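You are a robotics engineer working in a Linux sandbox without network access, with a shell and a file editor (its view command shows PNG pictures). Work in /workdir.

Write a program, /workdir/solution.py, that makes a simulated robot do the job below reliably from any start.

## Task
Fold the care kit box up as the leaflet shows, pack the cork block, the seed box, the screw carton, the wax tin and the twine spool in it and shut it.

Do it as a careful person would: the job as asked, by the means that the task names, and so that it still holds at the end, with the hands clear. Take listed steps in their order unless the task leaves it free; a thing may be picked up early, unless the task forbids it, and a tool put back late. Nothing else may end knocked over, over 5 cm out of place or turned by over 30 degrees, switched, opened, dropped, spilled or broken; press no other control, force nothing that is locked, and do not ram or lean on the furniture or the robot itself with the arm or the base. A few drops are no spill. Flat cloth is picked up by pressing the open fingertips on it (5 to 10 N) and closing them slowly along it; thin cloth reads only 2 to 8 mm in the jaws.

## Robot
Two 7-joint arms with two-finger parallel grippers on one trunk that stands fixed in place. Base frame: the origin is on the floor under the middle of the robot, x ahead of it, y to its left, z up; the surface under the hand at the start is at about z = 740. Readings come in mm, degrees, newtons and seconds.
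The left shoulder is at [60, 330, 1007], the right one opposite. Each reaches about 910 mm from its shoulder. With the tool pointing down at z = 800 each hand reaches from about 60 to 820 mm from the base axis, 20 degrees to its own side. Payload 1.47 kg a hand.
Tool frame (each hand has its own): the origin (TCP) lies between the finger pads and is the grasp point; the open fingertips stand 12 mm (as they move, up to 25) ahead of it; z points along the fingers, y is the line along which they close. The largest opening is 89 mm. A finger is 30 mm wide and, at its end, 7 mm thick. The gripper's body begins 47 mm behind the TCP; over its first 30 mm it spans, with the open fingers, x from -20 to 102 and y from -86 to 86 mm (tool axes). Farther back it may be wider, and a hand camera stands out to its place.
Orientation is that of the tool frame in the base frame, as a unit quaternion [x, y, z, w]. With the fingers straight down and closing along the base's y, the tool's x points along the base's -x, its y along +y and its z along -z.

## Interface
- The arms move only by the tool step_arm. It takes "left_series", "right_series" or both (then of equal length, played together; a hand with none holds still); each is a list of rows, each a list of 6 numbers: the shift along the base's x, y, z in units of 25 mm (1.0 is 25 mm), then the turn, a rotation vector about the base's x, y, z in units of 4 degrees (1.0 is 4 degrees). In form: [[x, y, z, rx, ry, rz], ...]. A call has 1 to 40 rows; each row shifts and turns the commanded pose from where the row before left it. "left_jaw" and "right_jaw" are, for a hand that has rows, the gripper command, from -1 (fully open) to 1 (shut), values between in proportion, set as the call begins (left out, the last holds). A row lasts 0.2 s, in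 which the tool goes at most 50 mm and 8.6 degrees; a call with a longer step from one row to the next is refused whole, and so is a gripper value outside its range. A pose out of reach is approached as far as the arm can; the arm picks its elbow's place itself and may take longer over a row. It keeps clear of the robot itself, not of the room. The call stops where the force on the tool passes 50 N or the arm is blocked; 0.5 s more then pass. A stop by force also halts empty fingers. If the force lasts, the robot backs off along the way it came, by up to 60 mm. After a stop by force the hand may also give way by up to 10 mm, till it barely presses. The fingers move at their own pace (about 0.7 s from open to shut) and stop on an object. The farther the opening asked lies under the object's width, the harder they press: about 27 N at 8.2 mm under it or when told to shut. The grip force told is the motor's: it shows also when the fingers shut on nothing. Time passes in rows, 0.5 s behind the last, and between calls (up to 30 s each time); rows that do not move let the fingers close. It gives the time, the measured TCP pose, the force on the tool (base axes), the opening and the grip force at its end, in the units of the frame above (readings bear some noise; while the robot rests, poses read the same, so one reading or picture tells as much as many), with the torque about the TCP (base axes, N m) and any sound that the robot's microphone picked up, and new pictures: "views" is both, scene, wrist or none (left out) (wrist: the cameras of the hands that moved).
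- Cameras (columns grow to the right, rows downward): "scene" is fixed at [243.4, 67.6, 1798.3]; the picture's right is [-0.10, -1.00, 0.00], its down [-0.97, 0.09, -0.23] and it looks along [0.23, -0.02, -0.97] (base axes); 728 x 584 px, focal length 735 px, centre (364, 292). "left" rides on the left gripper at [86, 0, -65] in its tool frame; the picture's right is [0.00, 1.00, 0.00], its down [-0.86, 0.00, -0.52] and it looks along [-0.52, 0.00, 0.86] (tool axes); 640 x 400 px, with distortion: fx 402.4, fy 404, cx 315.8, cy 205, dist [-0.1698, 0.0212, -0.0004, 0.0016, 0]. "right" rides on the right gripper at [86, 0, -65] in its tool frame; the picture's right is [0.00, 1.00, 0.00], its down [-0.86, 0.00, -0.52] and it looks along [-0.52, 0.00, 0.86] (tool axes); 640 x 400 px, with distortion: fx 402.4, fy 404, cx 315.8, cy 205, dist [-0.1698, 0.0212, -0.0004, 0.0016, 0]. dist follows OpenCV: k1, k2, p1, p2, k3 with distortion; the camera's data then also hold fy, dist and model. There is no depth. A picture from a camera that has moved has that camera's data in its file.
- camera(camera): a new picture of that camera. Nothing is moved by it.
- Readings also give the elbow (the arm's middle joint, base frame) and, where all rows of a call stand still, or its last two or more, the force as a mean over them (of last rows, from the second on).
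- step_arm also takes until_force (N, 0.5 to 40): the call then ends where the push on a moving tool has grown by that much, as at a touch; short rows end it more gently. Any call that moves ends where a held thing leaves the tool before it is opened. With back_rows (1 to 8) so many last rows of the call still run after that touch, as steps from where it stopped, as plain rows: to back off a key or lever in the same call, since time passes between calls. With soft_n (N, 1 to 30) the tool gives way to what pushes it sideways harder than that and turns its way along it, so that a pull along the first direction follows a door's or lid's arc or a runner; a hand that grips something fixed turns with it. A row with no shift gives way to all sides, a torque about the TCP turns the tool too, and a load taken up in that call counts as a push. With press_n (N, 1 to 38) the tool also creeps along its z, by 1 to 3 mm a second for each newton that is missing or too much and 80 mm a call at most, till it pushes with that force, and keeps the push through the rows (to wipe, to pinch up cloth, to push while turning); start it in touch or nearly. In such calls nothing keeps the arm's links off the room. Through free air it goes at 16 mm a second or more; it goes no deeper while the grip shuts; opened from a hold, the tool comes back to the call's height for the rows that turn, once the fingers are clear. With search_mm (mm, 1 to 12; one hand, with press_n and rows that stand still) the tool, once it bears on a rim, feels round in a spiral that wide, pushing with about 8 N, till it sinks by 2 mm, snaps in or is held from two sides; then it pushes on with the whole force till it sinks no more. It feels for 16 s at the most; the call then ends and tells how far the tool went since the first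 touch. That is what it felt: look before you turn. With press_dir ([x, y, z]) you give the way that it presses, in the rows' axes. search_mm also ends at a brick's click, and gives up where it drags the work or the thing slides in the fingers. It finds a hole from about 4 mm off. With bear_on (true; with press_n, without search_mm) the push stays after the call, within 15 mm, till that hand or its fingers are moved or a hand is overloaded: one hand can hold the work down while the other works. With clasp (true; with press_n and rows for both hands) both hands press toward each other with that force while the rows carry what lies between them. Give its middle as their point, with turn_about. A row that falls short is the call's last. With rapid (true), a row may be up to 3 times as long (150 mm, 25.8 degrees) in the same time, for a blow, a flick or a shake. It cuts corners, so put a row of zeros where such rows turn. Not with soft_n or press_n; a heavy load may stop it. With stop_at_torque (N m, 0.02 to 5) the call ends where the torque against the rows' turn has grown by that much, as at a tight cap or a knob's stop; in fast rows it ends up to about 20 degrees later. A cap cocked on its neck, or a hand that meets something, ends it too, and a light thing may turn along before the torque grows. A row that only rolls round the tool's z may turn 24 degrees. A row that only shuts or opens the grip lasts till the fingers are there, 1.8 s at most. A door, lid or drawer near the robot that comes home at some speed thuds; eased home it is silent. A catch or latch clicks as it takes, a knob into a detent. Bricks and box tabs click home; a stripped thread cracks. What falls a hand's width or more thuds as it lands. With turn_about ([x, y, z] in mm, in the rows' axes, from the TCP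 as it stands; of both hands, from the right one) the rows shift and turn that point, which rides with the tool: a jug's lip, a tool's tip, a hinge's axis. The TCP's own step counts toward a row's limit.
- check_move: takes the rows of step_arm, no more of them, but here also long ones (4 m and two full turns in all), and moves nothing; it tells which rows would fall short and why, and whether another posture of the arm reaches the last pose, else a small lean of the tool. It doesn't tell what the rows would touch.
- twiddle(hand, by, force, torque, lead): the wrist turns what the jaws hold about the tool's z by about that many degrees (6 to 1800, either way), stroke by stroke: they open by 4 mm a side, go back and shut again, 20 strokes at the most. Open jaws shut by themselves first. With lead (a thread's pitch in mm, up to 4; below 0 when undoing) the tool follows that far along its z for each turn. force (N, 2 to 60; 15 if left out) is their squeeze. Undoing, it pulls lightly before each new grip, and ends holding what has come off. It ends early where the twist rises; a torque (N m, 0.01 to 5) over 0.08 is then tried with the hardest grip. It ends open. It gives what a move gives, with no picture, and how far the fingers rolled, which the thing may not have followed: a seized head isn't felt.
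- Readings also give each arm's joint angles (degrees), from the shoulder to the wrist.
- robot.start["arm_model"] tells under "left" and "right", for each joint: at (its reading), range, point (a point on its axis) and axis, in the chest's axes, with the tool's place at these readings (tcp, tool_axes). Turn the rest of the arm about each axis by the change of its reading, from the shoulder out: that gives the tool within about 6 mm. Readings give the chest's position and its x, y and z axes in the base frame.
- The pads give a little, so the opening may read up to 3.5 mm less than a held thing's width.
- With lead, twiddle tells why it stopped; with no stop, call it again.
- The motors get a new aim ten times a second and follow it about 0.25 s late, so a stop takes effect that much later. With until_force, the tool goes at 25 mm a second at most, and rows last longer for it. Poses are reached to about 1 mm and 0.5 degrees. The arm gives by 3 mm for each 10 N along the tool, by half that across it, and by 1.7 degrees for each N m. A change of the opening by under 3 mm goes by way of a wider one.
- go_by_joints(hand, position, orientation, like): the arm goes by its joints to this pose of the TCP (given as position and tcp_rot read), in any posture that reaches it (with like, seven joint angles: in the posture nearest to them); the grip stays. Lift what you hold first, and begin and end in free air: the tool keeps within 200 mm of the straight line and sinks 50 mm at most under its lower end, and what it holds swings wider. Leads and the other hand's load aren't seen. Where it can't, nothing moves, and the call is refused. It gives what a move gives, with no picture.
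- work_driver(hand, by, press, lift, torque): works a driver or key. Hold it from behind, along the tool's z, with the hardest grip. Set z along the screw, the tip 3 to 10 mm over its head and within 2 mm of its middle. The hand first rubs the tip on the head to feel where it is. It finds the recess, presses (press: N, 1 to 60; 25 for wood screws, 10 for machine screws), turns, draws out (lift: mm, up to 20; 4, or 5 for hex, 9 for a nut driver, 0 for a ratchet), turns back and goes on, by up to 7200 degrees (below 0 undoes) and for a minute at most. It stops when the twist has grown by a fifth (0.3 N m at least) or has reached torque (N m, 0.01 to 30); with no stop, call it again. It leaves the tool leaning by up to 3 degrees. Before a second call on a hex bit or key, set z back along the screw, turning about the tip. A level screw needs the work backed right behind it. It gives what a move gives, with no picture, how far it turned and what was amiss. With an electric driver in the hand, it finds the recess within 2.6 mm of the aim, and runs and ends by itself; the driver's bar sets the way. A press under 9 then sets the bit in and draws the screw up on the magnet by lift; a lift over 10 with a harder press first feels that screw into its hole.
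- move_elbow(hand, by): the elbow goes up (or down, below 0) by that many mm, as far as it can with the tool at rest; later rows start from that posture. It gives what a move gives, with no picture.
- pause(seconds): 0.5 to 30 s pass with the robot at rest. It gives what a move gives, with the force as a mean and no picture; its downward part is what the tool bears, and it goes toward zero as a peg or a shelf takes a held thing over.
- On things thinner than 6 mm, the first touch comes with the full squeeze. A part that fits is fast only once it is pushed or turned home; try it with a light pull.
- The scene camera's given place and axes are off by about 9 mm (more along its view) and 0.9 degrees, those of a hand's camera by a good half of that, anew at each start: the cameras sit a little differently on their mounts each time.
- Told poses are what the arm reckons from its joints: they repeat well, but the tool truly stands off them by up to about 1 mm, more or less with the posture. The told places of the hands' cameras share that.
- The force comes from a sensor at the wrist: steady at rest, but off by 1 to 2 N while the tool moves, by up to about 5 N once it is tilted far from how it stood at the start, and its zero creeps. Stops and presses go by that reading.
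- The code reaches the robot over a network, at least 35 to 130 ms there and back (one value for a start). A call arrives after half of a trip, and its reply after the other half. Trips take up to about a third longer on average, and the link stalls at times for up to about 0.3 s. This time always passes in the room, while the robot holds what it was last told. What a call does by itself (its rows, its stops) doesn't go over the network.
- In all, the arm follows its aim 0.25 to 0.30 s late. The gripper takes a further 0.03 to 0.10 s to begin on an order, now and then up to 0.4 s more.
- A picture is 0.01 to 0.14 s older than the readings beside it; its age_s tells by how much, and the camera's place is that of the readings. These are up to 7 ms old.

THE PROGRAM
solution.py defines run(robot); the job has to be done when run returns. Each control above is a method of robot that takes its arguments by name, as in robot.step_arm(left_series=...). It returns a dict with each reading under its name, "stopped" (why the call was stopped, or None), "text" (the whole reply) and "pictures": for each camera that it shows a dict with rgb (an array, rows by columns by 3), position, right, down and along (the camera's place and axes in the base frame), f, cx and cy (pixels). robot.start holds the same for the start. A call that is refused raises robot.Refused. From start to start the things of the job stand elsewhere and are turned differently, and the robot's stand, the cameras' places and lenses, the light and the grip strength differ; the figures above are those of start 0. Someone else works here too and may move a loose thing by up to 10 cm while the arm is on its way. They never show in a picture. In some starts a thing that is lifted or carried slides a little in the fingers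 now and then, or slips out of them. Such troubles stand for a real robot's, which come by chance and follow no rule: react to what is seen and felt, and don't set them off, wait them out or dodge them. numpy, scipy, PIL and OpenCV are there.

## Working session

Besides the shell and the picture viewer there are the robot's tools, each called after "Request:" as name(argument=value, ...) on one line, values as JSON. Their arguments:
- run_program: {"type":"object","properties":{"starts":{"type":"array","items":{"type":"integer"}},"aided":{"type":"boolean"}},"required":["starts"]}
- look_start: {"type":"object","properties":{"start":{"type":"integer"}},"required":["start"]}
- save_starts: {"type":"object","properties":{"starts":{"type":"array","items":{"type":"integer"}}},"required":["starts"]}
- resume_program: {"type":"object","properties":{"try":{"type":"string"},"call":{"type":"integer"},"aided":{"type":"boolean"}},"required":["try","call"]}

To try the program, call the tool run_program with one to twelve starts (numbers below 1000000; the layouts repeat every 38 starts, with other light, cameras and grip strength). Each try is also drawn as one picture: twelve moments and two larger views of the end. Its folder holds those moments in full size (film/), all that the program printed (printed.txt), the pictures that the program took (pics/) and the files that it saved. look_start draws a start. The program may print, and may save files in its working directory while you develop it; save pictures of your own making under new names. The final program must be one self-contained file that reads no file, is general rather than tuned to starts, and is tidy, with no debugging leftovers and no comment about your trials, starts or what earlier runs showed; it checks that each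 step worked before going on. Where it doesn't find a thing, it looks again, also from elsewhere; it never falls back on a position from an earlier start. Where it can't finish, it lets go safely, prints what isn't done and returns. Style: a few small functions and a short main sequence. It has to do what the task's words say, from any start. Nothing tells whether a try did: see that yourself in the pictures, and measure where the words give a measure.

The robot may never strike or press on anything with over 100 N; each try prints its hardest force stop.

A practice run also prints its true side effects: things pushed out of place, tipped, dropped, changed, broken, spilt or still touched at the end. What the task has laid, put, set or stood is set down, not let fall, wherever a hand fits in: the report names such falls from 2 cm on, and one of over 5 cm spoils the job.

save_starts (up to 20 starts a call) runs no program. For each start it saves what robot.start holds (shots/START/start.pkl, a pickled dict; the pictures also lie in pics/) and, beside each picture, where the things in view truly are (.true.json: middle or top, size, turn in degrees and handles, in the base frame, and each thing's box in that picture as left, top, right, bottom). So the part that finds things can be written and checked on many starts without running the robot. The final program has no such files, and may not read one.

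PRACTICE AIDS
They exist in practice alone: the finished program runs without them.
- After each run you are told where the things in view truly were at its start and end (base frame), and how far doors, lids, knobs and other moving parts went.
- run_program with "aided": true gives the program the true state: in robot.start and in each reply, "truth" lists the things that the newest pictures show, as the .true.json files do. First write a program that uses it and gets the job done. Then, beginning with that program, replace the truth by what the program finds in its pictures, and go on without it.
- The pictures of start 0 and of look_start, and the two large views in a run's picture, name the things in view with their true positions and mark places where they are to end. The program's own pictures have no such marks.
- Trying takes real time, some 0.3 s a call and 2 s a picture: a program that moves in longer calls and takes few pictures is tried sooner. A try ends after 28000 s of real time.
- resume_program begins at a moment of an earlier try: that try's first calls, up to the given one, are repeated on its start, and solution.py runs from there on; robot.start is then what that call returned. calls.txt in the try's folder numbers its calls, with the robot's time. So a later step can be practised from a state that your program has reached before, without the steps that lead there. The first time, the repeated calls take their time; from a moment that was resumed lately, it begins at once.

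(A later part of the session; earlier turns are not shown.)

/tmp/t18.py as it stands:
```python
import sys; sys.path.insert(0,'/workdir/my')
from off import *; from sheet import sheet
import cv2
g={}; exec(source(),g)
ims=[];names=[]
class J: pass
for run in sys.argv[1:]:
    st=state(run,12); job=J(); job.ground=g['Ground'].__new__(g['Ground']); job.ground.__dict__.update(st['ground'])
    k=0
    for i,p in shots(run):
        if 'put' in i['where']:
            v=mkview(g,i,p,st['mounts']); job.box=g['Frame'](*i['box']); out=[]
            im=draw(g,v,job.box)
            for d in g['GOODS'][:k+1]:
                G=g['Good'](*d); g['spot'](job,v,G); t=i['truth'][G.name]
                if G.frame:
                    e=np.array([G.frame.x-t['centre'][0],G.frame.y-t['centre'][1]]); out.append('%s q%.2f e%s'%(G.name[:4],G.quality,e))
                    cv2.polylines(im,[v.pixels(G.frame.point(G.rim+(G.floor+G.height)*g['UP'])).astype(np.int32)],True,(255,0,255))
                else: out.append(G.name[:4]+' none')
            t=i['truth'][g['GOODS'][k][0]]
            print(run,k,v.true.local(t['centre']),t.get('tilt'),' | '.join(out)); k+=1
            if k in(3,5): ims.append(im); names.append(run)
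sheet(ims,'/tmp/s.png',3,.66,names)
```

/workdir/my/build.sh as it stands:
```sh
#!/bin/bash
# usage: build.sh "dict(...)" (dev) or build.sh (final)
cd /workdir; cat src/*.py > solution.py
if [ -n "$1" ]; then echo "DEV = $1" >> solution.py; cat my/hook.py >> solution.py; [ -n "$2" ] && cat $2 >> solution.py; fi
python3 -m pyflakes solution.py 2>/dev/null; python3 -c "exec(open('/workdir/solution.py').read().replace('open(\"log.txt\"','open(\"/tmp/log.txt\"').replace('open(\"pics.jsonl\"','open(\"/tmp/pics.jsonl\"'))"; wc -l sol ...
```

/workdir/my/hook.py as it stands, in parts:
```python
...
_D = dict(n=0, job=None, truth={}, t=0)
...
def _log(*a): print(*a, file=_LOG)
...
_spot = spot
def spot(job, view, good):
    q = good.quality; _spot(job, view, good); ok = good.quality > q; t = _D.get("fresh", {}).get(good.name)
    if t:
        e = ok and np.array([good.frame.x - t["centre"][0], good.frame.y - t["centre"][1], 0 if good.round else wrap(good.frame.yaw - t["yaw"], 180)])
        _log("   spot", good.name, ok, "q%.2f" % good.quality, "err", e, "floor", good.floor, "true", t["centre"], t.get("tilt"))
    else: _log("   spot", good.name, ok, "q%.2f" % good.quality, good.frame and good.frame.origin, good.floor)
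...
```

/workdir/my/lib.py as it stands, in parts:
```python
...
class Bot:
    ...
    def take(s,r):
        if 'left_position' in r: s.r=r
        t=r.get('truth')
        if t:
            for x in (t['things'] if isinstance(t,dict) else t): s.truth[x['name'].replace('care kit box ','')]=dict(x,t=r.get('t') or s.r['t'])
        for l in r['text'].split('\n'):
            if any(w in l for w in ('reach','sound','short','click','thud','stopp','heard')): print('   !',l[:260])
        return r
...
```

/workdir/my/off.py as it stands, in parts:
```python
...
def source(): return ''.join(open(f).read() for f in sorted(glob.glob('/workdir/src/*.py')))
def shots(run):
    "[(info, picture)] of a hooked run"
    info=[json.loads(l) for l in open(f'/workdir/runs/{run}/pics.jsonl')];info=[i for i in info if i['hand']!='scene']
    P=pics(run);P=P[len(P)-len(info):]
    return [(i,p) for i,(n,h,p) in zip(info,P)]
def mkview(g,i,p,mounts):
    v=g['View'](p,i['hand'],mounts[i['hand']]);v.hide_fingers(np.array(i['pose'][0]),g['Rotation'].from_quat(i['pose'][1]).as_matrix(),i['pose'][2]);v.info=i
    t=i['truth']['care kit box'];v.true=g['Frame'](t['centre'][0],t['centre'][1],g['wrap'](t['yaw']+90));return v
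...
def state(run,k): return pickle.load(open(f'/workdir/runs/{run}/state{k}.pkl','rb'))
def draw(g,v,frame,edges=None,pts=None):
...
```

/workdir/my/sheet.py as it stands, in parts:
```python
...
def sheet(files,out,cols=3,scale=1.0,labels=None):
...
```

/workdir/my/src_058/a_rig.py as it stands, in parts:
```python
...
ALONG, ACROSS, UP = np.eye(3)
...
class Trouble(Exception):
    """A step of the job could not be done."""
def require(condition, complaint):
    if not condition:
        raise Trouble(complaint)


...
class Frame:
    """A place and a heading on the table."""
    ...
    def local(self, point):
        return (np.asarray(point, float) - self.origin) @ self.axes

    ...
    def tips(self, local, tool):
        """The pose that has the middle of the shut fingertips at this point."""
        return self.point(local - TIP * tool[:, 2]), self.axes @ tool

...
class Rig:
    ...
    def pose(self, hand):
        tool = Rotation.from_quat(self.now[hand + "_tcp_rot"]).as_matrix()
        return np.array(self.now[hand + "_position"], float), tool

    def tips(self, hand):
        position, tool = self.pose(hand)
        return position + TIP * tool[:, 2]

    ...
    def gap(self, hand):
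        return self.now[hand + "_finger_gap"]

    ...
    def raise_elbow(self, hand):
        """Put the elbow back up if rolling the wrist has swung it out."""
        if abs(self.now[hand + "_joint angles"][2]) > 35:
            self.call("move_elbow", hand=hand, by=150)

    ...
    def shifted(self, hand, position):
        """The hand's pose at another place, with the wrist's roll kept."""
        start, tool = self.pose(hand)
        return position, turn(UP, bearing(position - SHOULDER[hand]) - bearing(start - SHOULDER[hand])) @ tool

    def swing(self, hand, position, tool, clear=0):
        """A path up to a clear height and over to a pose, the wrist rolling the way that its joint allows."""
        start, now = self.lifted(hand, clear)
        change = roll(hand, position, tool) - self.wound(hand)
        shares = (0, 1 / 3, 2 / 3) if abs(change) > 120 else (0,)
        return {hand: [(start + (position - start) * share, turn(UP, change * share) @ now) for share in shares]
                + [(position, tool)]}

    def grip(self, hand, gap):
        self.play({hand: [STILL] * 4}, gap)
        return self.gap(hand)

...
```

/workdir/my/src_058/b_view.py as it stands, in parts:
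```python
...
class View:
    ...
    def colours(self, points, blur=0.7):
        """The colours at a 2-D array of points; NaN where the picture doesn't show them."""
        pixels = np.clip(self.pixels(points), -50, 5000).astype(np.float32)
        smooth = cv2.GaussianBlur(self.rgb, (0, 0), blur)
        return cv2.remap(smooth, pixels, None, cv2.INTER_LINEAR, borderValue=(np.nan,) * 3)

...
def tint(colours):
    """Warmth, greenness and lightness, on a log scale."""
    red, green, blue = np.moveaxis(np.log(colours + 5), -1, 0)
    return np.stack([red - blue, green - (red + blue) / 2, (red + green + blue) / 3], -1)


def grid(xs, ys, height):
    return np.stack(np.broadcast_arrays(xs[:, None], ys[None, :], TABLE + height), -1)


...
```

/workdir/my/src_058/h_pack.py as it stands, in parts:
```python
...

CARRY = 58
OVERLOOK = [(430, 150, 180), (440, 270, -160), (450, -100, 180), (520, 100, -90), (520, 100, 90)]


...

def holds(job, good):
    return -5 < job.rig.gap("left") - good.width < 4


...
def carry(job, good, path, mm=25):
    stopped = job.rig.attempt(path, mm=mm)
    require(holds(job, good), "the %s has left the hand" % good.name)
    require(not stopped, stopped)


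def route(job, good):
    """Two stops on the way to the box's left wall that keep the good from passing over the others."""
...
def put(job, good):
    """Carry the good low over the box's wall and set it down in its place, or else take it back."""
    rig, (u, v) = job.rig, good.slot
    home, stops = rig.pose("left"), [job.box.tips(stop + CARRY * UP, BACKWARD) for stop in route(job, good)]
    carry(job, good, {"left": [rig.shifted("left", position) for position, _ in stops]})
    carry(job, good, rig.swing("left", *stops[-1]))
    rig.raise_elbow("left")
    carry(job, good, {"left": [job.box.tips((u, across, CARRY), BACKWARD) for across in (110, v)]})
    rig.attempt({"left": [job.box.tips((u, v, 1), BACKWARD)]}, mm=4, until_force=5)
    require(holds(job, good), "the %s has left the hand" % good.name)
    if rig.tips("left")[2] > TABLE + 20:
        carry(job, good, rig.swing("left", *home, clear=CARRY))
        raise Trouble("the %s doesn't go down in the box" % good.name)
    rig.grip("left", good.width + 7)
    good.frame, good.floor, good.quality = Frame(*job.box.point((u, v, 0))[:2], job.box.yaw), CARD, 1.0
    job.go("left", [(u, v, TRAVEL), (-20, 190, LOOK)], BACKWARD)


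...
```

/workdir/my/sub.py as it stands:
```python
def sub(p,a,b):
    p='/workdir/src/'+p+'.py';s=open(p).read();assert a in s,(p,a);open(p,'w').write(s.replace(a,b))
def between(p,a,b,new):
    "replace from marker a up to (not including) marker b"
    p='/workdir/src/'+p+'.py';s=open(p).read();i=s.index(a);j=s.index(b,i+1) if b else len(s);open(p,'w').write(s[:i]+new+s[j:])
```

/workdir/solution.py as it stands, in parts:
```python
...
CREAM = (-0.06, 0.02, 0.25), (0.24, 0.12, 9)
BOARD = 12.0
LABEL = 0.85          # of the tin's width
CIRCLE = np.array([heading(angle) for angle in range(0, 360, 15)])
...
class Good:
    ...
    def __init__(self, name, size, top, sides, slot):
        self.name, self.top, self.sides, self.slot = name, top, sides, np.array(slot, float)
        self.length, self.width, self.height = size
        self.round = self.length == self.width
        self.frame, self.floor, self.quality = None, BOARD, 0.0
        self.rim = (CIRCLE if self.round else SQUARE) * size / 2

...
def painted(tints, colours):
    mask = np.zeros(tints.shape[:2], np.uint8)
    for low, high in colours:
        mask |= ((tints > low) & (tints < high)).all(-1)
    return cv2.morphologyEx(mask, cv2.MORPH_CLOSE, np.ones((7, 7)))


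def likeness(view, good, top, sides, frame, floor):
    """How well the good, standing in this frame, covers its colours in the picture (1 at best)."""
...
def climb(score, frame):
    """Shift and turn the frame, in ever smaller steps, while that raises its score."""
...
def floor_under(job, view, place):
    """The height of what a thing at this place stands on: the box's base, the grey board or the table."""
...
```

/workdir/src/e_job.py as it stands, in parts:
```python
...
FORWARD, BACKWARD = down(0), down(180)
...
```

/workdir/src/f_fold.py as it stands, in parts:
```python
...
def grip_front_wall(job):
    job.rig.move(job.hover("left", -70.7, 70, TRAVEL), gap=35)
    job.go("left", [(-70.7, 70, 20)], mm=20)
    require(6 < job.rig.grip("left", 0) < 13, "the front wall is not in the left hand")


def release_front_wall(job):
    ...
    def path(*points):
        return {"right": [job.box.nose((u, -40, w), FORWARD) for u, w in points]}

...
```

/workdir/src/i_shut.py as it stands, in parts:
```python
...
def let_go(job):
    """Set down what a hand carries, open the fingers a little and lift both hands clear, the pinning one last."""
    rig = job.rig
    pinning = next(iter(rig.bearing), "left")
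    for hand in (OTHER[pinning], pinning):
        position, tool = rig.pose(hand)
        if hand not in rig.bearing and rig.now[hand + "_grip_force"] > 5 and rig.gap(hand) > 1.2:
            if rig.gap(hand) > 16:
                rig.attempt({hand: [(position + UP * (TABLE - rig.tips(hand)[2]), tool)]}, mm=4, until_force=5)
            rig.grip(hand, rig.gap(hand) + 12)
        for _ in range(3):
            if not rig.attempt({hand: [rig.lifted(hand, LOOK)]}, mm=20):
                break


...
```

View /tmp/s.png

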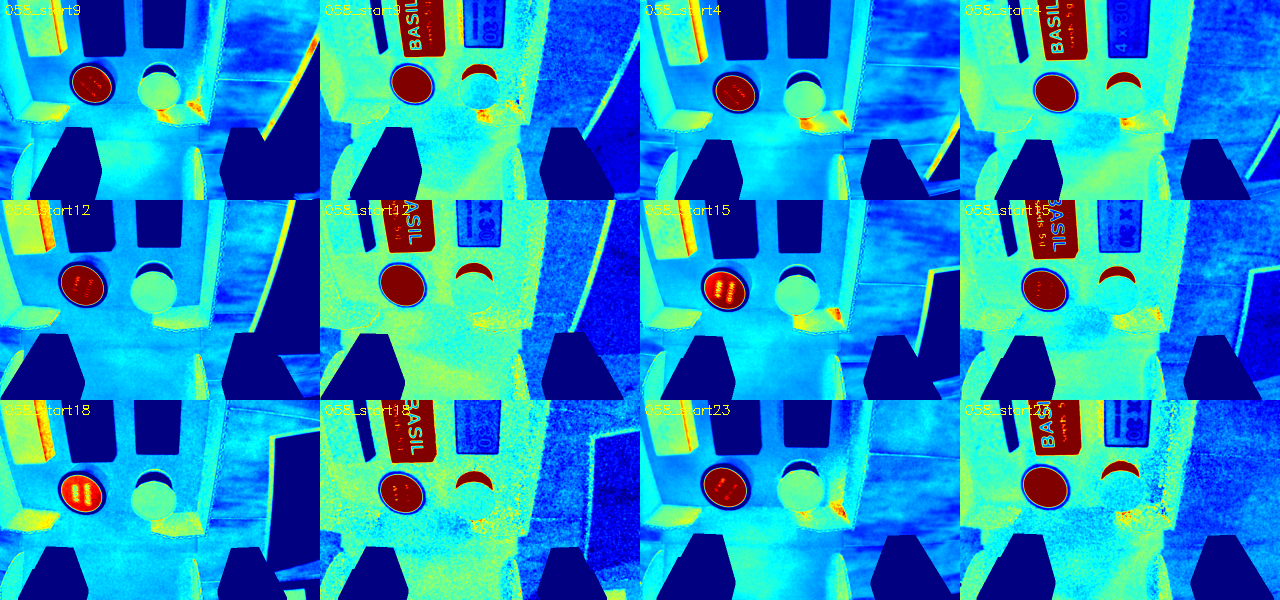

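```bash
cd /workdir && grep -l "has left the hand" runs/*/log.txt; for r in $(grep -l "has left the hand" runs/*/log.txt); do echo "## $r"; grep -B5 -A8 "has left the hand" $r | sed -E 's/; the commanded pose.*//; s/ (rbe|lbe|bw)=[0-9]+//g' | cut -c1-170; done; grep -h -i -E "slid|slip" runs/*/log.txt | grep -v slide_ | head
```

```text
runs/052_start1/log.txt
runs/057_start13/log.txt
runs/058_start12/log.txt
## runs/052_start1/log.txt
271 t522 pick<pack L [  9.9 432.5  57.6] F[-0.1 -0.3 -1.1] g54.1
272 t524 pick<pack L [  8.5 433.7  14.3] F[-0.3  0.2 -1. ] g54.1
273 t526 grip<pick<pack L [  8.6 433.8  14.8] F[-0.2  0.2 -0.9] g35.4
274 t527 carry<pick<pack L [  9.3 433.3  57.6] F[-0.2  0.1 -0.9] g35.4
275 t530 carry<put<pack L [-17.7 213.7  58.3] F[-1.5 -1.8 -0.7] g0.0 !! stopped in row 10 (left hand): the held thing left the tool
TROUBLE Trouble('the seed box has left the hand') carry<put<pack
276 t532 let_go<let_go L [-16.7 217.2 145.8] F[-0.2 -0.  -1.2] g0.0
277 t533 let_go<let_go R [  20.3 -279.6  146. ] F[-0.5 -0.1  0.1] g0.0
278 t534 pack L [-20.2 190.8 145.2] F[-0.   0.1 -1.3] g0.0
279 t537 locate<confirm<pack R [  20.3 -131.1  146.4] F[-0.3 -0.   0.1] g0.0
280 look<locate<confirm PIC right box 469.0 -140.0 0.0 rlw=87 rs=89 ls=89 lfe=90 wt=85 llw=88 l=8
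   recognise True err [-0.3 -0.7 -0.3] agree 0.94 was off [-0.5 -0.6 -0.3]
281 t540 pack R [  20.2 -279.4  145.8] F[-0.3  0.2  0.3] g0.0
282 t542 look_for<aim<pick L [-40.5 290.6 229.5] F[-0.   0.2 -1.2] g88.7
## runs/057_start13/log.txt
256 t497 grip<pick<pack L [ 92.8 375.8  14.6] F[ 0.4 -1.   0.3] g34.0
257 t498 carry<pick<pack L [ 92.4 376.7  57.2] F[ 0.8 -1.  -0.3] g34.0
258 t500 carry<put<pack L [-19.3 191.   58.7] F[ 0.5 -0.4 -0.2] g34.0
259 t502 carry<put<pack L [-20.3 188.9  58. ] F[ 0.8 -0.6 -0.3] g34.0 j3=-78
260 t503 carry<put<pack L [-21.9 122.2  57.2] F[ 0.6 -1.2 -0.3] g34.0 j3=-99 !! left hand out of reach, approached as far as the arm can: row 4 (row 4: joint 7 at its end
TROUBLE Trouble('the cork block has left the hand') carry<put<pack
261 t504 let_go<let_go R [  19.7 -280.5  146. ] F[-0.5  0.1 -0.1] g0.0
262 t506 let_go<let_go L [-21.8 122.1  44.3] F[ 0.2 -0.7  1.8] g34.0 j3=-97 !! stopped in row 6 (left hand): the force on the tool changed by as much as was asked
263 t508 grip<let_go<let_go L [-22.4 122.6  44.3] F[ 0.7 -1.  -0.3] g46.1 j3=-97
264 t509 let_go<let_go L [-22.2 122.4 145.3] F[ 0.8 -0.6  0.2] g46.1 j3=-111
265 t510 pack L [-20.1 189.9 145.9] F[ 0.6 -1.   0. ] g46.1 j3=-112
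266 t512 locate<confirm<pack R [  20.  -130.7  145.9] F[-0.7 -0.1  0.2] g0.0
267 look<locate<confirm PIC right box 490.0 -142.0 0.0 rlw=88 rs=89 ls=89 rfe=90 lfe=90 wt=84 llw=88 l=8
   recognise True err [-0.1  1.3 -0.6] agree 1.00 was off [-0.1  1.3 -0.6]
## runs/058_start12/log.txt
278 t506 grip<pick<pack L [ 10.5 405.6  13.3] F[-0.1 -0.6  0.4] g35.3
279 t507 carry<pick<pack L [ 10.4 405.4  57.5] F[-0.1 -0.3  0.2] g35.3
280 t510 carry<put<pack L [ 20.6 160.4  58.8] F[ 0.2 -0.4  0.3] g35.3
281 t511 carry<put<pack L [ 18.8 159.3  58. ] F[-0.1 -0.6  0.6] g35.3
282 t513 carry<put<pack L [-22.2   1.3  57.9] F[-0.1 -0.4  0.7] g0.0
TROUBLE Trouble('the seed box has left the hand') carry<put<pack
283 t514 let_go<let_go R [  20.3 -280.2  146.2] F[-0.2  0.8  0.1] g0.0 !! stopped in row 1 (left hand): the held thing left the tool
284 t515 let_go<let_go R [  20.3 -280.2  146.2] F[-0.3  0.7  0.1] g0.0
285 t516 let_go<let_go L [-22.3   1.5 146. ] F[ 0.1 -0.5  0.3] g0.0
286 t518 pack L [-19.3 190.2 146.1] F[-0.2 -0.5  0.7] g0.0
287 t520 locate<confirm<pack R [  19.6 -130.2  145.6] F[0.  0.2 0.5] g0.0
288 look<locate<confirm PIC right box 469.0 -222.0 0.0 rlw=88 rs=89 ls=89 rfe=90 lfe=90 llw=87 wt=84 l=8
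   recognise True err [ 1.4  0.5 -0. ] agree 0.93 was off [1.4 0.2 0.1]
289 t522 pack R [  21.1 -278.5  145.9] F[-0.2  0.4  0. ] g0.0
==== step 1 sliding it into reach after call 21 t 27.8 01:11:56
==== step 1 sliding it into reach after call 21 t 27.2 01:11:54
==== step 1 sliding it into reach after call 21 t 27.8 01:11:55
==== step 1 sliding it into reach after call 21 t 29.1 01:11:55
==== step 1 sliding it into reach after call 21 t 26.4 01:55:21
==== step 1 sliding it into reach after call 21 t 27.6 01:55:22
==== step 1 sliding it into reach after call 21 t 28.2 01:55:23
==== step 1 sliding it into reach after call 21 t 29.1 01:55:22
TROUBLE Trouble("the flat box doesn't slide into reach") place_blank
TROUBLE Trouble("the flat box doesn't slide into reach") place_blank
```

```bash
cd /workdir && awk '/^289 /,/^315 /' runs/058_start12/log.txt | sed -E 's/; the commanded pose.*//; s/ (rbe|lbe|bw|rlw|llw|rs|ls|rfe|lfe|wt|l)=[0-9]+//g' | cut -c1-170; echo; awk '/^282 /,/^300 /' runs/052_start1/log.txt | sed -E 's/; the commanded pose.*//; s/ (rbe|lbe|bw|rlw|llw|rs|ls|rfe|lfe|wt|l)=[0-9]+//g' | cut -c1-170
```

```text
289 t522 pack R [  21.1 -278.5  145.9] F[-0.2  0.4  0. ] g0.0
290 t525 look_for<aim<pick L [-41.3 371.4 230.2] F[ 0.2 -0.5  0.7] g88.8
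291 look<look_for<aim PIC left box 469.0 -222.0 0.0
   spot seed box False q0.00 err False floor 12.0 true [448.0, -198.0, 753.0] 0
292 t527 look_for<aim<pick L [-30.6 491.8 229.6] F[-0.3 -0.7  0.6] g88.8
293 look<look_for<aim PIC left box 469.0 -222.0 0.0
   spot seed box False q0.00 err False floor 12.0 true [448.0, -198.0, 753.0] 0
294 t530 look_for<aim<pick L [-19.9 121.8 229.9] F[ 0.2 -1.   0.8] g88.8
295 look<look_for<aim PIC left box 469.0 -222.0 0.0
   spot seed box True q0.99 err [ 0.5  0.  -1. ] floor 2.7 true [448.0, -198.0, 753.0] 0
296 t532 aim<pick<pack L [-21.6  23.5 145.4] F[-0.1 -0.7  0.3] g88.8
297 t533 aim<pick<pack L [-22.2  23.9 100.5] F[ 0.  -0.6  0.6] g88.8
298 look<aim<pick PIC left box 469.0 -222.0 0.0 iw=95 fw=89
   spot seed box True q0.99 err [1.5 1.  0. ] floor 2.7 true [448.0, -198.0, 753.0] 0
299 t534 pick<pack L [-21.   24.4  58.4] F[-0.3 -0.7  1.5] g51.5
300 t537 pick<pack L [-20.8  24.3   4.3] F[-0.4 -0.9  0.7] g51.5
301 t538 grip<pick<pack L [-20.8  24.3   4. ] F[-0.2 -0.5  0.7] g35.3
302 t540 carry<pick<pack L [-20.6  25.1  57.9] F[-0.5 -0.5  0.5] g35.3
303 t542 carry<put<pack L [-10.1 160.   58.2] F[-0.3 -0.7  0.4] g35.3
304 t543 carry<put<pack L [-10.  159.7  58.1] F[-0.3 -0.4  0.4] g35.3
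305 t546 carry<put<pack L [-22.3   1.   57.6] F[-0.4 -0.5  0.2] g35.3
306 t549 put<pack L [-21.7   0.8   4.2] F[ 0.2 -0.3  0.9] g35.3 !! stopped in row 15 (left hand): the force on the tool changed by as much as was asked
307 t551 grip<put<pack L [-21.7   0.8   4.2] F[-0.2 -0.5  0.3] g43.2
308 t552 put<pack L [-22.7   1.2  65.2] F[-0.2 -0.5  0.3] g43.2
309 t553 put<pack L [-21.3   1.1  99.1] F[-0.5 -0.7  0.3] g88.8
310 look<put<pack PIC left box 469.0 -222.0 0.0 iw=95 fw=89
311 t556 put<pack L [-20.4 189.6 147. ] F[-0.2 -0.7  0.3] g88.8
==== step 14 packing the screw carton after call 311 t 555.8 05:06:42
312 t557 pack L [-19.3 189.7 146.5] F[-0.1 -0.5  0.4] g88.8
313 t559 locate<confirm<pack R [  20.3 -131.8  146.2] F[0.3 1.  0.3] g0.0
314 look<locate<confirm PIC right box 469.0 -222.0 0.0
   recognise True err [ 2.1  0.1 -0. ] agree 1.00 was off [ 1.4  0.5 -0. ]
315 t561 pack R [  20.  -278.3  145.4] F[-0.   0.8  0.1] g0.0

282 t542 look_for<aim<pick L [-40.5 290.6 229.5] F[-0.   0.2 -1.2] g88.7
283 look<look_for<aim PIC left box 469.0 -140.0 0.0
   spot seed box True q0.98 err [-0.5  0.   0. ] floor 12.0 true [468.0, 183.0, 762.0] 0
284 t544 aim<pick<pack L [ -2.2 323.4 147.2] F[-0.2 -0.4 -1.2] g88.7
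285 t545 aim<pick<pack L [ -3.4 323.7  99.9] F[-0.1  0.2 -0.8] g88.7
286 look<aim<pick PIC left box 469.0 -140.0 0.0
   spot seed box True q0.99 err [-0.5  0.5  0. ] floor 12.0 true [468.0, 183.0, 762.0] 0
287 t546 pick<pack L [ -3.6 324.7  58.1] F[-0.   0.4 -1. ] g54.1
288 t548 pick<pack L [ -2.5 323.4  13.5] F[-0.2 -0.2 -1.6] g54.1
289 t550 grip<pick<pack L [ -2.  323.8  13.7] F[ 0.1  0.1 -1. ] g35.4
290 t552 carry<pick<pack L [ -3.2 324.2  58.4] F[-0.2  0.1 -1.1] g35.4
291 t554 carry<put<pack L [-20.  189.7  57.5] F[-0.6  0.1 -0.9] g35.4
292 t555 carry<put<pack L [-20.5 189.3  58.4] F[ 0.  -0.1 -0.8] g35.4
293 t558 carry<put<pack L [-22.4 -55.9  58.3] F[-0.   0.3 -1.4] g35.4
294 t562 put<pack L [-22.2 -54.9   4.6] F[ 0.2  0.2 -0.8] g35.4 !! stopped in row 15 (left hand): the force on the tool changed by as much as was asked
295 t563 grip<put<pack L [-22.2 -54.9   4.6] F[-0.   0.1 -1.2] g43.2
296 t566 put<pack L [-18.8 189.5 147. ] F[-0.2 -0.2 -1.3] g43.2
==== step 13 packing the screw carton after call 296 t 566.4 03:15:58
297 t568 pack L [-20.9 190.4 145.5] F[-0.3  0.1 -1. ] g43.2
298 t570 locate<confirm<pack R [  20.4 -130.2  145.7] F[-0.2 -0.2  0.5] g0.0
299 look<locate<confirm PIC right box 469.0 -140.0 0.0
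   recognise True err [-0.3 -1.  -0.2] agree 0.94 was off [-0.3 -0.7 -0.3]
300 t572 pack R [  19.3 -280.1  146.9] F[-0.5 -0.   0.4] g0.0
```

```bash
cd /workdir && python3 - <<'E'
import sys; sys.path.insert(0,'my')
from sub import *
between('g_goods','def spot(',None,'''def fits(job, view, good, top, sides):
    """Quality, frame and floor of the good, fitted to each of the likeliest patches of its top's colour."""
    cells = grid(np.arange(job.ground.edge - 30, 860, 4), np.arange(-440, 560, 4), BOARD + good.height)
    pixels = np.clip(view.pixels(cells), -50, 5000).astype(np.float32)
    seen = cv2.remap(top.astype(np.float32), pixels, None, cv2.INTER_LINEAR)
    blobs = cv2.GaussianBlur(seen, (0, 0), 2.5) - cv2.GaussianBlur(seen, (0, 0), 7)
    peaks = np.argwhere((blobs == cv2.dilate(blobs, np.ones((9, 9)))) & (blobs > 0.15))
    for i, j in sorted(peaks, key=lambda peak: -blobs[tuple(peak)])[:4]:
        floor = floor_under(job, view, Frame(*cells[i, j, :2]))
        for yaw in (0,) if good.round else (0, 60, 120):
            start = Frame(*cells[i, j, :2], yaw)
            yield *climb(lambda frame: likeness(view, good, top, sides, frame, floor), start), floor


def spot(job, view, good):
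    """Find the good in a picture; note where it stands if it shows better than it has so far."""
    tints = tint(cv2.GaussianBlur(view.rgb, (0, 0), 1)) - job.ground.wood[view.hand]
    for warmer in (0, 0.045, 0.095):        # a brown top stands out from card only by its warmth
        top, sides = painted(tints - (warmer, 0, 0), good.top), painted(tints, good.sides)
        for quality, frame, floor in fits(job, view, good, top, sides):
            if quality > max(good.quality, 0.57):
                good.quality, good.frame, good.floor = quality, frame, floor
        if good.quality > 0.8:
            break
''')
sub('g_goods','''        self.frame, self.floor, self.quality = None, BOARD, 0.0
''','''        self.frame, self.floor, self.quality, self.gap = None, BOARD, 0.0, self.width
''')
sub('h_pack','''    return -5 < job.rig.gap("left") - good.width < 4
''','''    return job.rig.gap("left") > max(15, 0.6 * good.gap)
''')
sub('h_pack','''    rig.grip("left", 0)
    require(holds(job, good), "the %s is not in the hand" % good.name)
''','''    good.gap = rig.grip("left", 0)
    require(holds(job, good), "the %s is not in the hand" % good.name)
''')
sub('h_pack','''    rig.grip("left", good.width + 7)
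''','''    rig.grip("left", rig.gap("left") + 8)
''')
sub('h_pack','''def holds(job, good):
    return job.rig.gap("left") > max(15, 0.6 * good.gap)
''','''def is_holding(job):
    return job.rig.gap("left") > THINNEST
''')
sub('h_pack','''    good.gap = rig.grip("left", 0)
''','''    rig.grip("left", 0)
''')
sub('h_pack','holds(job, good)','is_holding(job)')
sub('h_pack','CARRY = 58\n','CARRY = 58\nTHINNEST = 16         # of the goods, should one have fallen on its side\n')
sub('g_goods',''', self.gap = None, BOARD, 0.0, self.width
''',''' = None, BOARD, 0.0
''')
sub('i_shut','rig.gap(hand) > 16','rig.gap(hand) > THINNEST')
sub('i_shut','tries=4','tries=6')
E
python3 /tmp/t18.py 058_start9 058_start4 058_start12 058_start15 058_start18 058_start23 | grep -E " (0|4) \[" ; cat /tmp/t7.py
```

```text
058_start9 0 [-22. -57.  14.] 0 cork none
058_start9 4 [42. 54. 18.] 0 cork q0.82 e[ 7. -1.] | seed q0.85 e[ 9.  -0.5] | scre q0.77 e[12.5 -1. ] | wax  q1.01 e[0. 0.] | twin q0.79 e[ 0. -1.]
058_start4 0 [-22. -58.  14.] 0 cork q0.83 e[1.  2.5]
058_start4 4 [42. 56. 18.] 0 cork q0.91 e[-1.  1.] | seed q0.87 e[6.5 2. ] | scre q0.89 e[4.5 2.5] | wax  q1.01 e[-0.5  2.5] | twin q0.85 e[-0.5  1.5]
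058_start12 0 [-24. -55.  14.] 0 cork q0.82 e[1. 1.]
058_start12 4 [42. 53. 18.] 0 cork q0.75 e[12.  -0.5] | seed q0.72 e[17.   0.5] | scre q0.69 e[17.5  2. ] | wax  q1.01 e[0.5 1. ] | twin q0.87 e[0.5 0.5]
058_start15 0 [-23. -58.  14.] 0 cork q0.93 e[ 0.  -1.5]
058_start15 4 [40. 56. 18.] 0 cork q0.84 e[ 7. -4.] | seed q0.82 e[10.5 -2. ] | scre q0.79 e[11. -1.] | wax  q1.00 e[ 1.5 -1.5] | twin q0.84 e[ 1. -2.]
058_start18 0 [-21. -57.  14.] 0 cork q0.96 e[-0.5 -1. ]
058_start18 4 [42. 54. 18.] 0 cork q0.90 e[ 2.5 -3. ] | seed q0.86 e[ 8. -2.] | scre q0.80 e[ 9. -2.] | wax  q1.01 e[-0.5 -1. ] | twin q0.87 e[-0.5 -1. ]
058_start23 0 [-22. -56.  14.] 0 cork none
058_start23 4 [40. 55. 18.] 0 cork q0.74 e[11.5 -2.5] | seed q0.72 e[15. -1.] | scre q0.69 e[16.5 -1. ] | wax  q1.00 e[-0.5  0. ] | twin q0.87 e[ 0.  -0.5]
import sys; sys.path.insert(0,'/workdir/my')
from off import *
from multiprocessing import Pool
g={}; exec(source(),g)
class O: pass
def one(run):
    sts=sorted(glob.glob(f'/workdir/runs/{run}/state*.pkl'),key=os.path.getmtime)
    st=pickle.load(open(sts[-1],'rb')); out=[]
    for i,p in shots(run):
        if i['hand']!='left' or not any(w in i['where'] for w in ('aim','look_for')): continue
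        v=mkview(g,i,p,st['mounts'])
        J=O(); J.box=v.true; J.ground=O(); J.ground.__dict__.update(st['ground'])
        line='%s %d %s:'%(run,i['n'],'close' if 'look_for' not in i['where'] else 'over')
        for d in g['GOODS']:
            G=g['Good'](*d); g['spot'](J,v,G); tt=i['truth'].get(G.name)
            if not tt: continue
            vis=G.name in i['fresh'] and np.isfinite(v.colours(np.array([[tt['centre']]],float))).all()
            e=np.hypot(G.frame.x-tt['centre'][0],G.frame.y-tt['centre'][1]) if G.frame else -1
            inbox=abs(v.true.local(tt['centre'])[1])<100
            if e>6: line+=' [%s FALSE q%.2f e%.0f]'%(G.name[:4],G.quality,e)
            elif vis and not inbox: line+=' %s q%.2f e%.0f'%(G.name[:4],G.quality,e)
        out.append(line)
    return out
with Pool(4) as P:
    for o in P.map(one,sys.argv[1:]): print('\n'.join(o))
```

```bash
cd /workdir && cat > /tmp/t20.py <<'E'
import sys; sys.path.insert(0,'/workdir/my')
from off import *; from sheet import sheet
import cv2
np.set_printoptions(precision=3)
g={}; exec(source(),g)
ims=[];names=[]
for run in sys.argv[1:]:
    st=state(run,12); wood=st['ground']['wood']['left']
    i,p=[(i,p) for i,p in shots(run) if 'put' in i['where']][0]; v=mkview(g,i,p,st['mounts']); B=g['Frame'](*i['box'])
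    T=g['tint'](cv2.GaussianBlur(v.rgb,(0,0),1))-wood
    c=i['truth']['cork block']['centre']
    P=np.array([[[c[0]+a,c[1]+b,764.7] for a in np.linspace(-25,25,7)] for b in np.linspace(-12,12,7)]); t=(g['tint'](v.colours(P,1))-wood).reshape(-1,3); print(run,np.nanmin(t,0),np.nanmax(t,0))
    G=g['Good'](*g['GOODS'][0])
    ims+=[draw(g,v,B),np.dstack([255*g['painted'](T,G.top),255*g['painted'](T,G.sides),255*g['painted'](T-(.045,0,0),G.top)])]; names+=[run]*2
sheet(ims,'/tmp/s.png',2,.7,names)
E
python3 /tmp/t20.py 058_start9 058_start23
```

```text
058_start9 [ 0.231  0.001 -0.621] [ 0.29   0.028 -0.271]
058_start23 [ 0.215 -0.002 -0.532] [ 0.33   0.037 -0.077]
```

View /tmp/s.png

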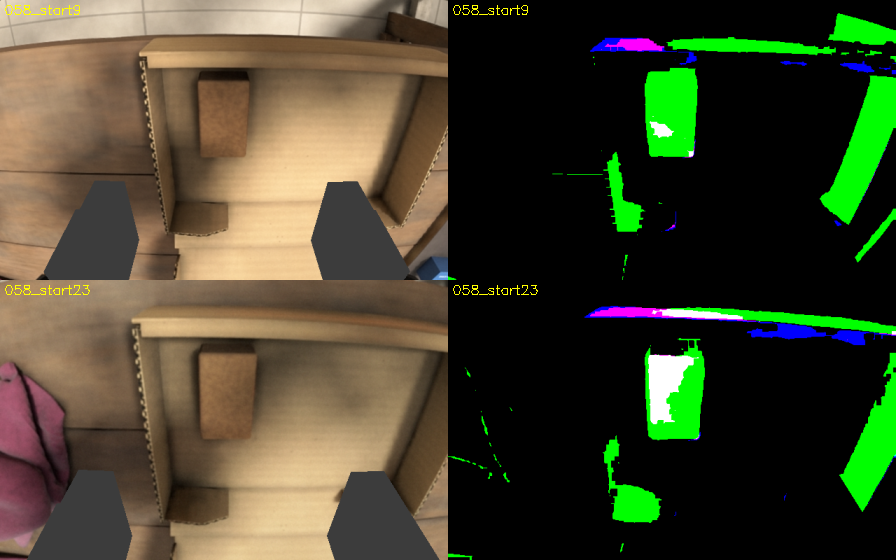

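```bash
cd /workdir && python3 - <<'E'
import sys; sys.path.insert(0,'my')
from sub import *
sub('g_goods','''    for warmer in (0, 0.045, 0.095):        # a brown top stands out from card only by its warmth
        top, sides = painted(tints - (warmer, 0, 0), good.top), painted(tints, good.sides)
''','''    for shift in TOP_SHIFTS:
        top, sides = painted(tints - shift, good.top), painted(tints, good.sides)
''')
sub('g_goods','''BOARD = 12.0
''','''# A brown top stands out from card only by its warmth, and the hand may shade it.
TOP_SHIFTS = (0, 0, 0), (0.045, 0, 0), (0.095, 0, 0), (0.08, 0, -0.45)
BOARD = 12.0
''')
E
python3 /tmp/t18.py 058_start9 058_start23 | grep -E " (0|1) \[" ; time python3 /tmp/t7.py 058_start9 058_start23 058_start12 058_start18 057_start6 057_start10 057_start14 057_start19 057_start24 053_start0 053_start8 053_start17 052_start1 052_start5 > /tmp/o7.txt; grep -c . /tmp/o7.txt; grep FALSE /tmp/o7.txt | cut -c1-220; grep over /tmp/o7.txt | head -40
```

```text
058_start9 0 [-22. -57.  14.] 0 cork q0.92 e[ 1.5 -0.5]
058_start9 1 [-19.   2.  13.] 0 cork q0.94 e[ 1.5 -1.5] | seed q0.99 e[ 1. -1.]
058_start23 0 [-22. -56.  14.] 0 cork q0.87 e[ 3.  -0.5]
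058_start23 1 [-19.   3.  13.] 0 cork q0.85 e[ 4.5 -1. ] | seed q0.96 e[ 0.5 -0.5]
0multiprocessing.pool.RemoteTraceback: 
"""
Traceback (most recent call last):
  File "/tmp/t7.py", line 11, in one
    v=mkview(g,i,p,st['mounts'])
  File "/workdir/my/off.py", line 29, in mkview
    t=i['truth']['care kit box'];v.true=g['Frame'](t['centre'][0],t['centre'][1],g['wrap'](t['yaw']+90));return v
      ~~~~~~~~~~^^^^^^^^^^^^^^^^
KeyError: 'care kit box'
"""

The above exception was the direct cause of the following exception:

Traceback (most recent call last):
  File "/tmp/t7.py", line 25, in <module>
    for o in P.map(one,sys.argv[1:]): print('\n'.join(o))
             ~~~~~^^^^^^^^^^^^^^^^^^
KeyError: 'care kit box'

real	0m46.574s
user	1m27.526s
sys	0m2.124s
```

```bash
cd /workdir && time python3 /tmp/t7.py 058_start9 058_start23 058_start12 058_start18 058_start4 058_start15 057_start6 057_start10 057_start14 057_start19 057_start24 052_start1 052_start5 > /tmp/o7.txt; grep -c . /tmp/o7.txt; grep FALSE /tmp/o7.txt | cut -c1-220; grep over /tmp/o7.txt | head -40
```

```text
100
058_start12 255 close: cork q0.94 e3 seed q0.95 e2 scre q0.70 e2 wax  q1.01 e2 [twin FALSE q0.61 e112]
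058_start12 293 over: scre q0.99 e1 [twin FALSE q0.57 e298]
058_start18 330 close: [cork FALSE q0.61 e438] twin q0.87 e2
057_start6 263 close: seed q0.98 e1 [twin FALSE q0.59 e251]
057_start10 252 close: cork q0.88 e2 seed q0.96 e1 scre q0.79 e1 wax  q0.96 e0 [twin FALSE q0.59 e112]
057_start19 254 close: cork q0.95 e3 seed q0.99 e4 scre q0.60 e5 wax  q1.00 e1 [twin FALSE q0.58 e112]
057_start19 290 close: seed q0.99 e2 [scre FALSE q0.65 e10] wax  q1.00 e2 twin q0.00 e-1
057_start19 293 close: seed q0.99 e2 [scre FALSE q0.72 e7] wax  q1.01 e2 twin q0.58 e3
057_start24 280 close: cork q0.94 e2 seed q0.98 e1 scre q0.71 e2 wax  q1.01 e1 [twin FALSE q0.59 e112]
057_start24 370 over: [twin FALSE q0.64 e168]
057_start24 372 over: [cork FALSE q0.66 e178] [seed FALSE q0.84 e9] twin q0.84 e0
052_start1 253 close: cork q0.94 e2 seed q0.98 e1 scre q0.78 e0 wax  q1.01 e1 [twin FALSE q0.59 e112]
052_start5 276 close: cork q0.94 e1 seed q0.93 e2 scre q0.78 e1 wax  q1.01 e1 [twin FALSE q0.59 e111]
058_start9 257 over: cork q0.87 e2 seed q1.03 e2 scre q1.00 e2 wax  q0.90 e1 twin q0.83 e2
058_start23 256 over: cork q0.86 e1 seed q0.97 e0 scre q0.91 e0 wax  q0.96 e1 twin q0.77 e2
058_start12 252 over: cork q0.90 e4 seed q1.01 e0 scre q1.00 e0 wax  q1.02 e1 twin q0.80 e2
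058_start12 291 over: scre q1.00 e0 wax  q1.02 e1 twin q0.80 e2
058_start12 293 over: scre q0.99 e1 [twin FALSE q0.57 e298]
058_start12 295 over: scre q1.00 e1 wax  q1.02 e0 twin q0.81 e2
058_start18 247 over: cork q0.91 e2 seed q0.99 e1 scre q0.98 e1 wax  q0.98 e2 twin q0.82 e0
058_start4 265 over: cork q0.89 e3 seed q0.87 e1 scre q1.01 e1 wax  q0.93 e3 twin q0.84 e2
058_start15 252 over: cork q0.91 e4 seed q0.99 e2 wax  q0.96 e3 twin q0.76 e6
058_start15 254 over: cork q0.91 e3 seed q1.00 e0 scre q1.00 e1 wax  q0.99 e1 twin q0.69 e1
057_start6 243 over: cork q0.90 e4 seed q1.02 e2 scre q1.01 e0 wax  q1.02 e2 twin q0.86 e1
057_start10 248 over: cork q0.90 e3 seed q1.01 e2 scre q1.00 e2 wax  q0.96 e2 twin q0.79 e1
057_start14 248 over: cork q0.92 e0 seed q0.97 e1 scre q0.97 e1 wax  q0.99 e1 twin q0.83 e3
057_start14 286 over: seed q0.97 e1 scre q0.96 e0 wax  q0.99 e1 twin q0.83 e2
057_start19 251 over: cork q0.89 e0 seed q1.01 e2 scre q1.01 e0 wax  q1.04 e3 twin q0.77 e3
057_start19 287 over: seed q1.02 e2 scre q1.00 e1 wax  q1.05 e3 twin q0.79 e4
057_start24 277 over: cork q0.90 e4 seed q0.99 e1 scre q0.99 e3 wax  q1.03 e1 twin q0.00 e-1
057_start24 310 over: seed q1.02 e2 scre q0.99 e3 wax  q1.04 e1 twin q0.00 e-1
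057_start24 366 over: twin q0.00 e-1
057_start24 368 over: twin q0.81 e2
057_start24 370 over: [twin FALSE q0.64 e168]
057_start24 372 over: [cork FALSE q0.66 e178] [seed FALSE q0.84 e9] twin q0.84 e0
052_start1 249 over: cork q0.88 e3 seed q1.01 e0 scre q0.93 e0 wax  q1.02 e1 twin q0.80 e2
052_start1 283 over: seed q0.98 e0 scre q0.86 e0 wax  q1.02 e1 twin q0.79 e2
052_start5 273 over: cork q0.91 e2 seed q0.97 e2 scre q1.00 e2 wax  q1.00 e1 twin q0.82 e3
real	0m48.197s
user	1m32.864s
sys	0m1.582s
```

```bash
cd /workdir && python3 - <<'E'
import sys; sys.path.insert(0,'my')
from sub import *
sub('g_goods','if quality > max(good.quality, 0.57):','if quality > max(good.quality, 0.7 if any(shift) else 0.57):')
E
python3 /tmp/t7.py 058_start9 058_start23 058_start12 058_start18 058_start4 058_start15 057_start6 057_start10 057_start14 057_start19 057_start24 052_start1 052_start5 > /tmp/o7.txt; grep FALSE /tmp/o7.txt | cut -c1-220
cat > my/x_drop.py <<'E'


# dev: each good is dropped once, at a bad place
import random as _rnd
_put0 = put
_DROPPED = set()
def put(job, good):
    if good.name in _DROPPED: return _put0(job, good)
    _DROPPED.add(good.name)
    rig = job.rig
    kinds = ["wall", "edge", "inside", "outside", "in"]
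    kind = kinds[(len(_DROPPED) + int(abs(rig.robot.start["left_position"][0]) * 10)) % 5]
    u = good.slot[0]
    stops = [job.box.tips(stop + CARRY * UP, BACKWARD) for stop in route(job, good)]
    if kind == "edge":
        b = _D["truth"]["goods board"]; F = Frame(b["centre"][0], b["centre"][1], b["yaw"])
        way = np.vstack([np.linspace(a, c, 60) for a, c in zip([rig.pose("left")[0], stops[0][0]], [stops[0][0], stops[1][0]])])
        half = np.array(b["size"][:2]) / 2
        p = next((p for p in way if (np.abs(F.local(p)[:2]) > half + 3).any()), way[-1])
        carry(job, good, {"left": [rig.shifted("left", p)]})
    else:
        carry(job, good, {"left": [rig.shifted("left", position) for position, _ in stops]})
        carry(job, good, rig.swing("left", *stops[-1])); rig.raise_elbow("left")
        v = dict(wall=_rnd.choice((98, 108)), inside=88, outside=117, **{"in": 70})[kind]
        carry(job, good, {"left": [job.box.tips((u, 110, CARRY), BACKWARD), job.box.tips((u, v, CARRY), BACKWARD)]})
    rig.grip("left", good.width + 10); rig.robot.camera(camera="left")
    _log("DROPPED", good.name, kind, job.box.local(rig.tips("left")), "->", job.box.local(_D["truth"][good.name]["centre"]), _D["truth"][good.name].get("tilt"))
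    raise Trouble("dropped on purpose")
E
grep -o '"goods board": {[^}]*}' runs/058_start9/pics.jsonl | head -1; my/build.sh "dict(tries=6)" my/x_drop.py
```

```text
058_start12 255 close: cork q0.94 e3 seed q0.95 e2 scre q0.70 e2 wax  q1.01 e2 [twin FALSE q0.59 e110]
058_start18 330 close: [cork FALSE q0.58 e437] twin q0.87 e2
058_start15 258 close: cork q0.94 e0 seed q0.97 e1 scre q0.77 e1 wax  q1.01 e1 [twin FALSE q0.58 e109]
057_start6 263 close: seed q0.98 e1 [twin FALSE q0.59 e251]
057_start14 252 close: cork q0.93 e0 seed q0.97 e3 scre q0.82 e2 wax  q0.98 e2 [twin FALSE q0.57 e111]
057_start19 290 close: seed q0.99 e2 [scre FALSE q0.63 e10] wax  q1.00 e2 twin q0.00 e-1
057_start19 293 close: seed q0.99 e2 [scre FALSE q0.72 e7] wax  q1.01 e2 twin q0.57 e4
057_start24 280 close: cork q0.94 e2 seed q0.98 e1 scre q0.71 e2 wax  q1.01 e1 [twin FALSE q0.59 e112]
057_start24 370 over: [twin FALSE q0.64 e168]
057_start24 372 over: [seed FALSE q0.84 e9] twin q0.84 e0
052_start5 276 close: cork q0.94 e1 seed q0.93 e2 scre q0.78 e1 wax  q1.01 e1 [twin FALSE q0.57 e110]
"goods board": {"name": "goods board", "centre": [608.0, 144.0, 746.0], "size": [190.0, 280.0, 12.0], "yaw": -101.0, "tilt": 0, "foot_top_z": [740.0, 752.0]}
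1530 solution.py
```

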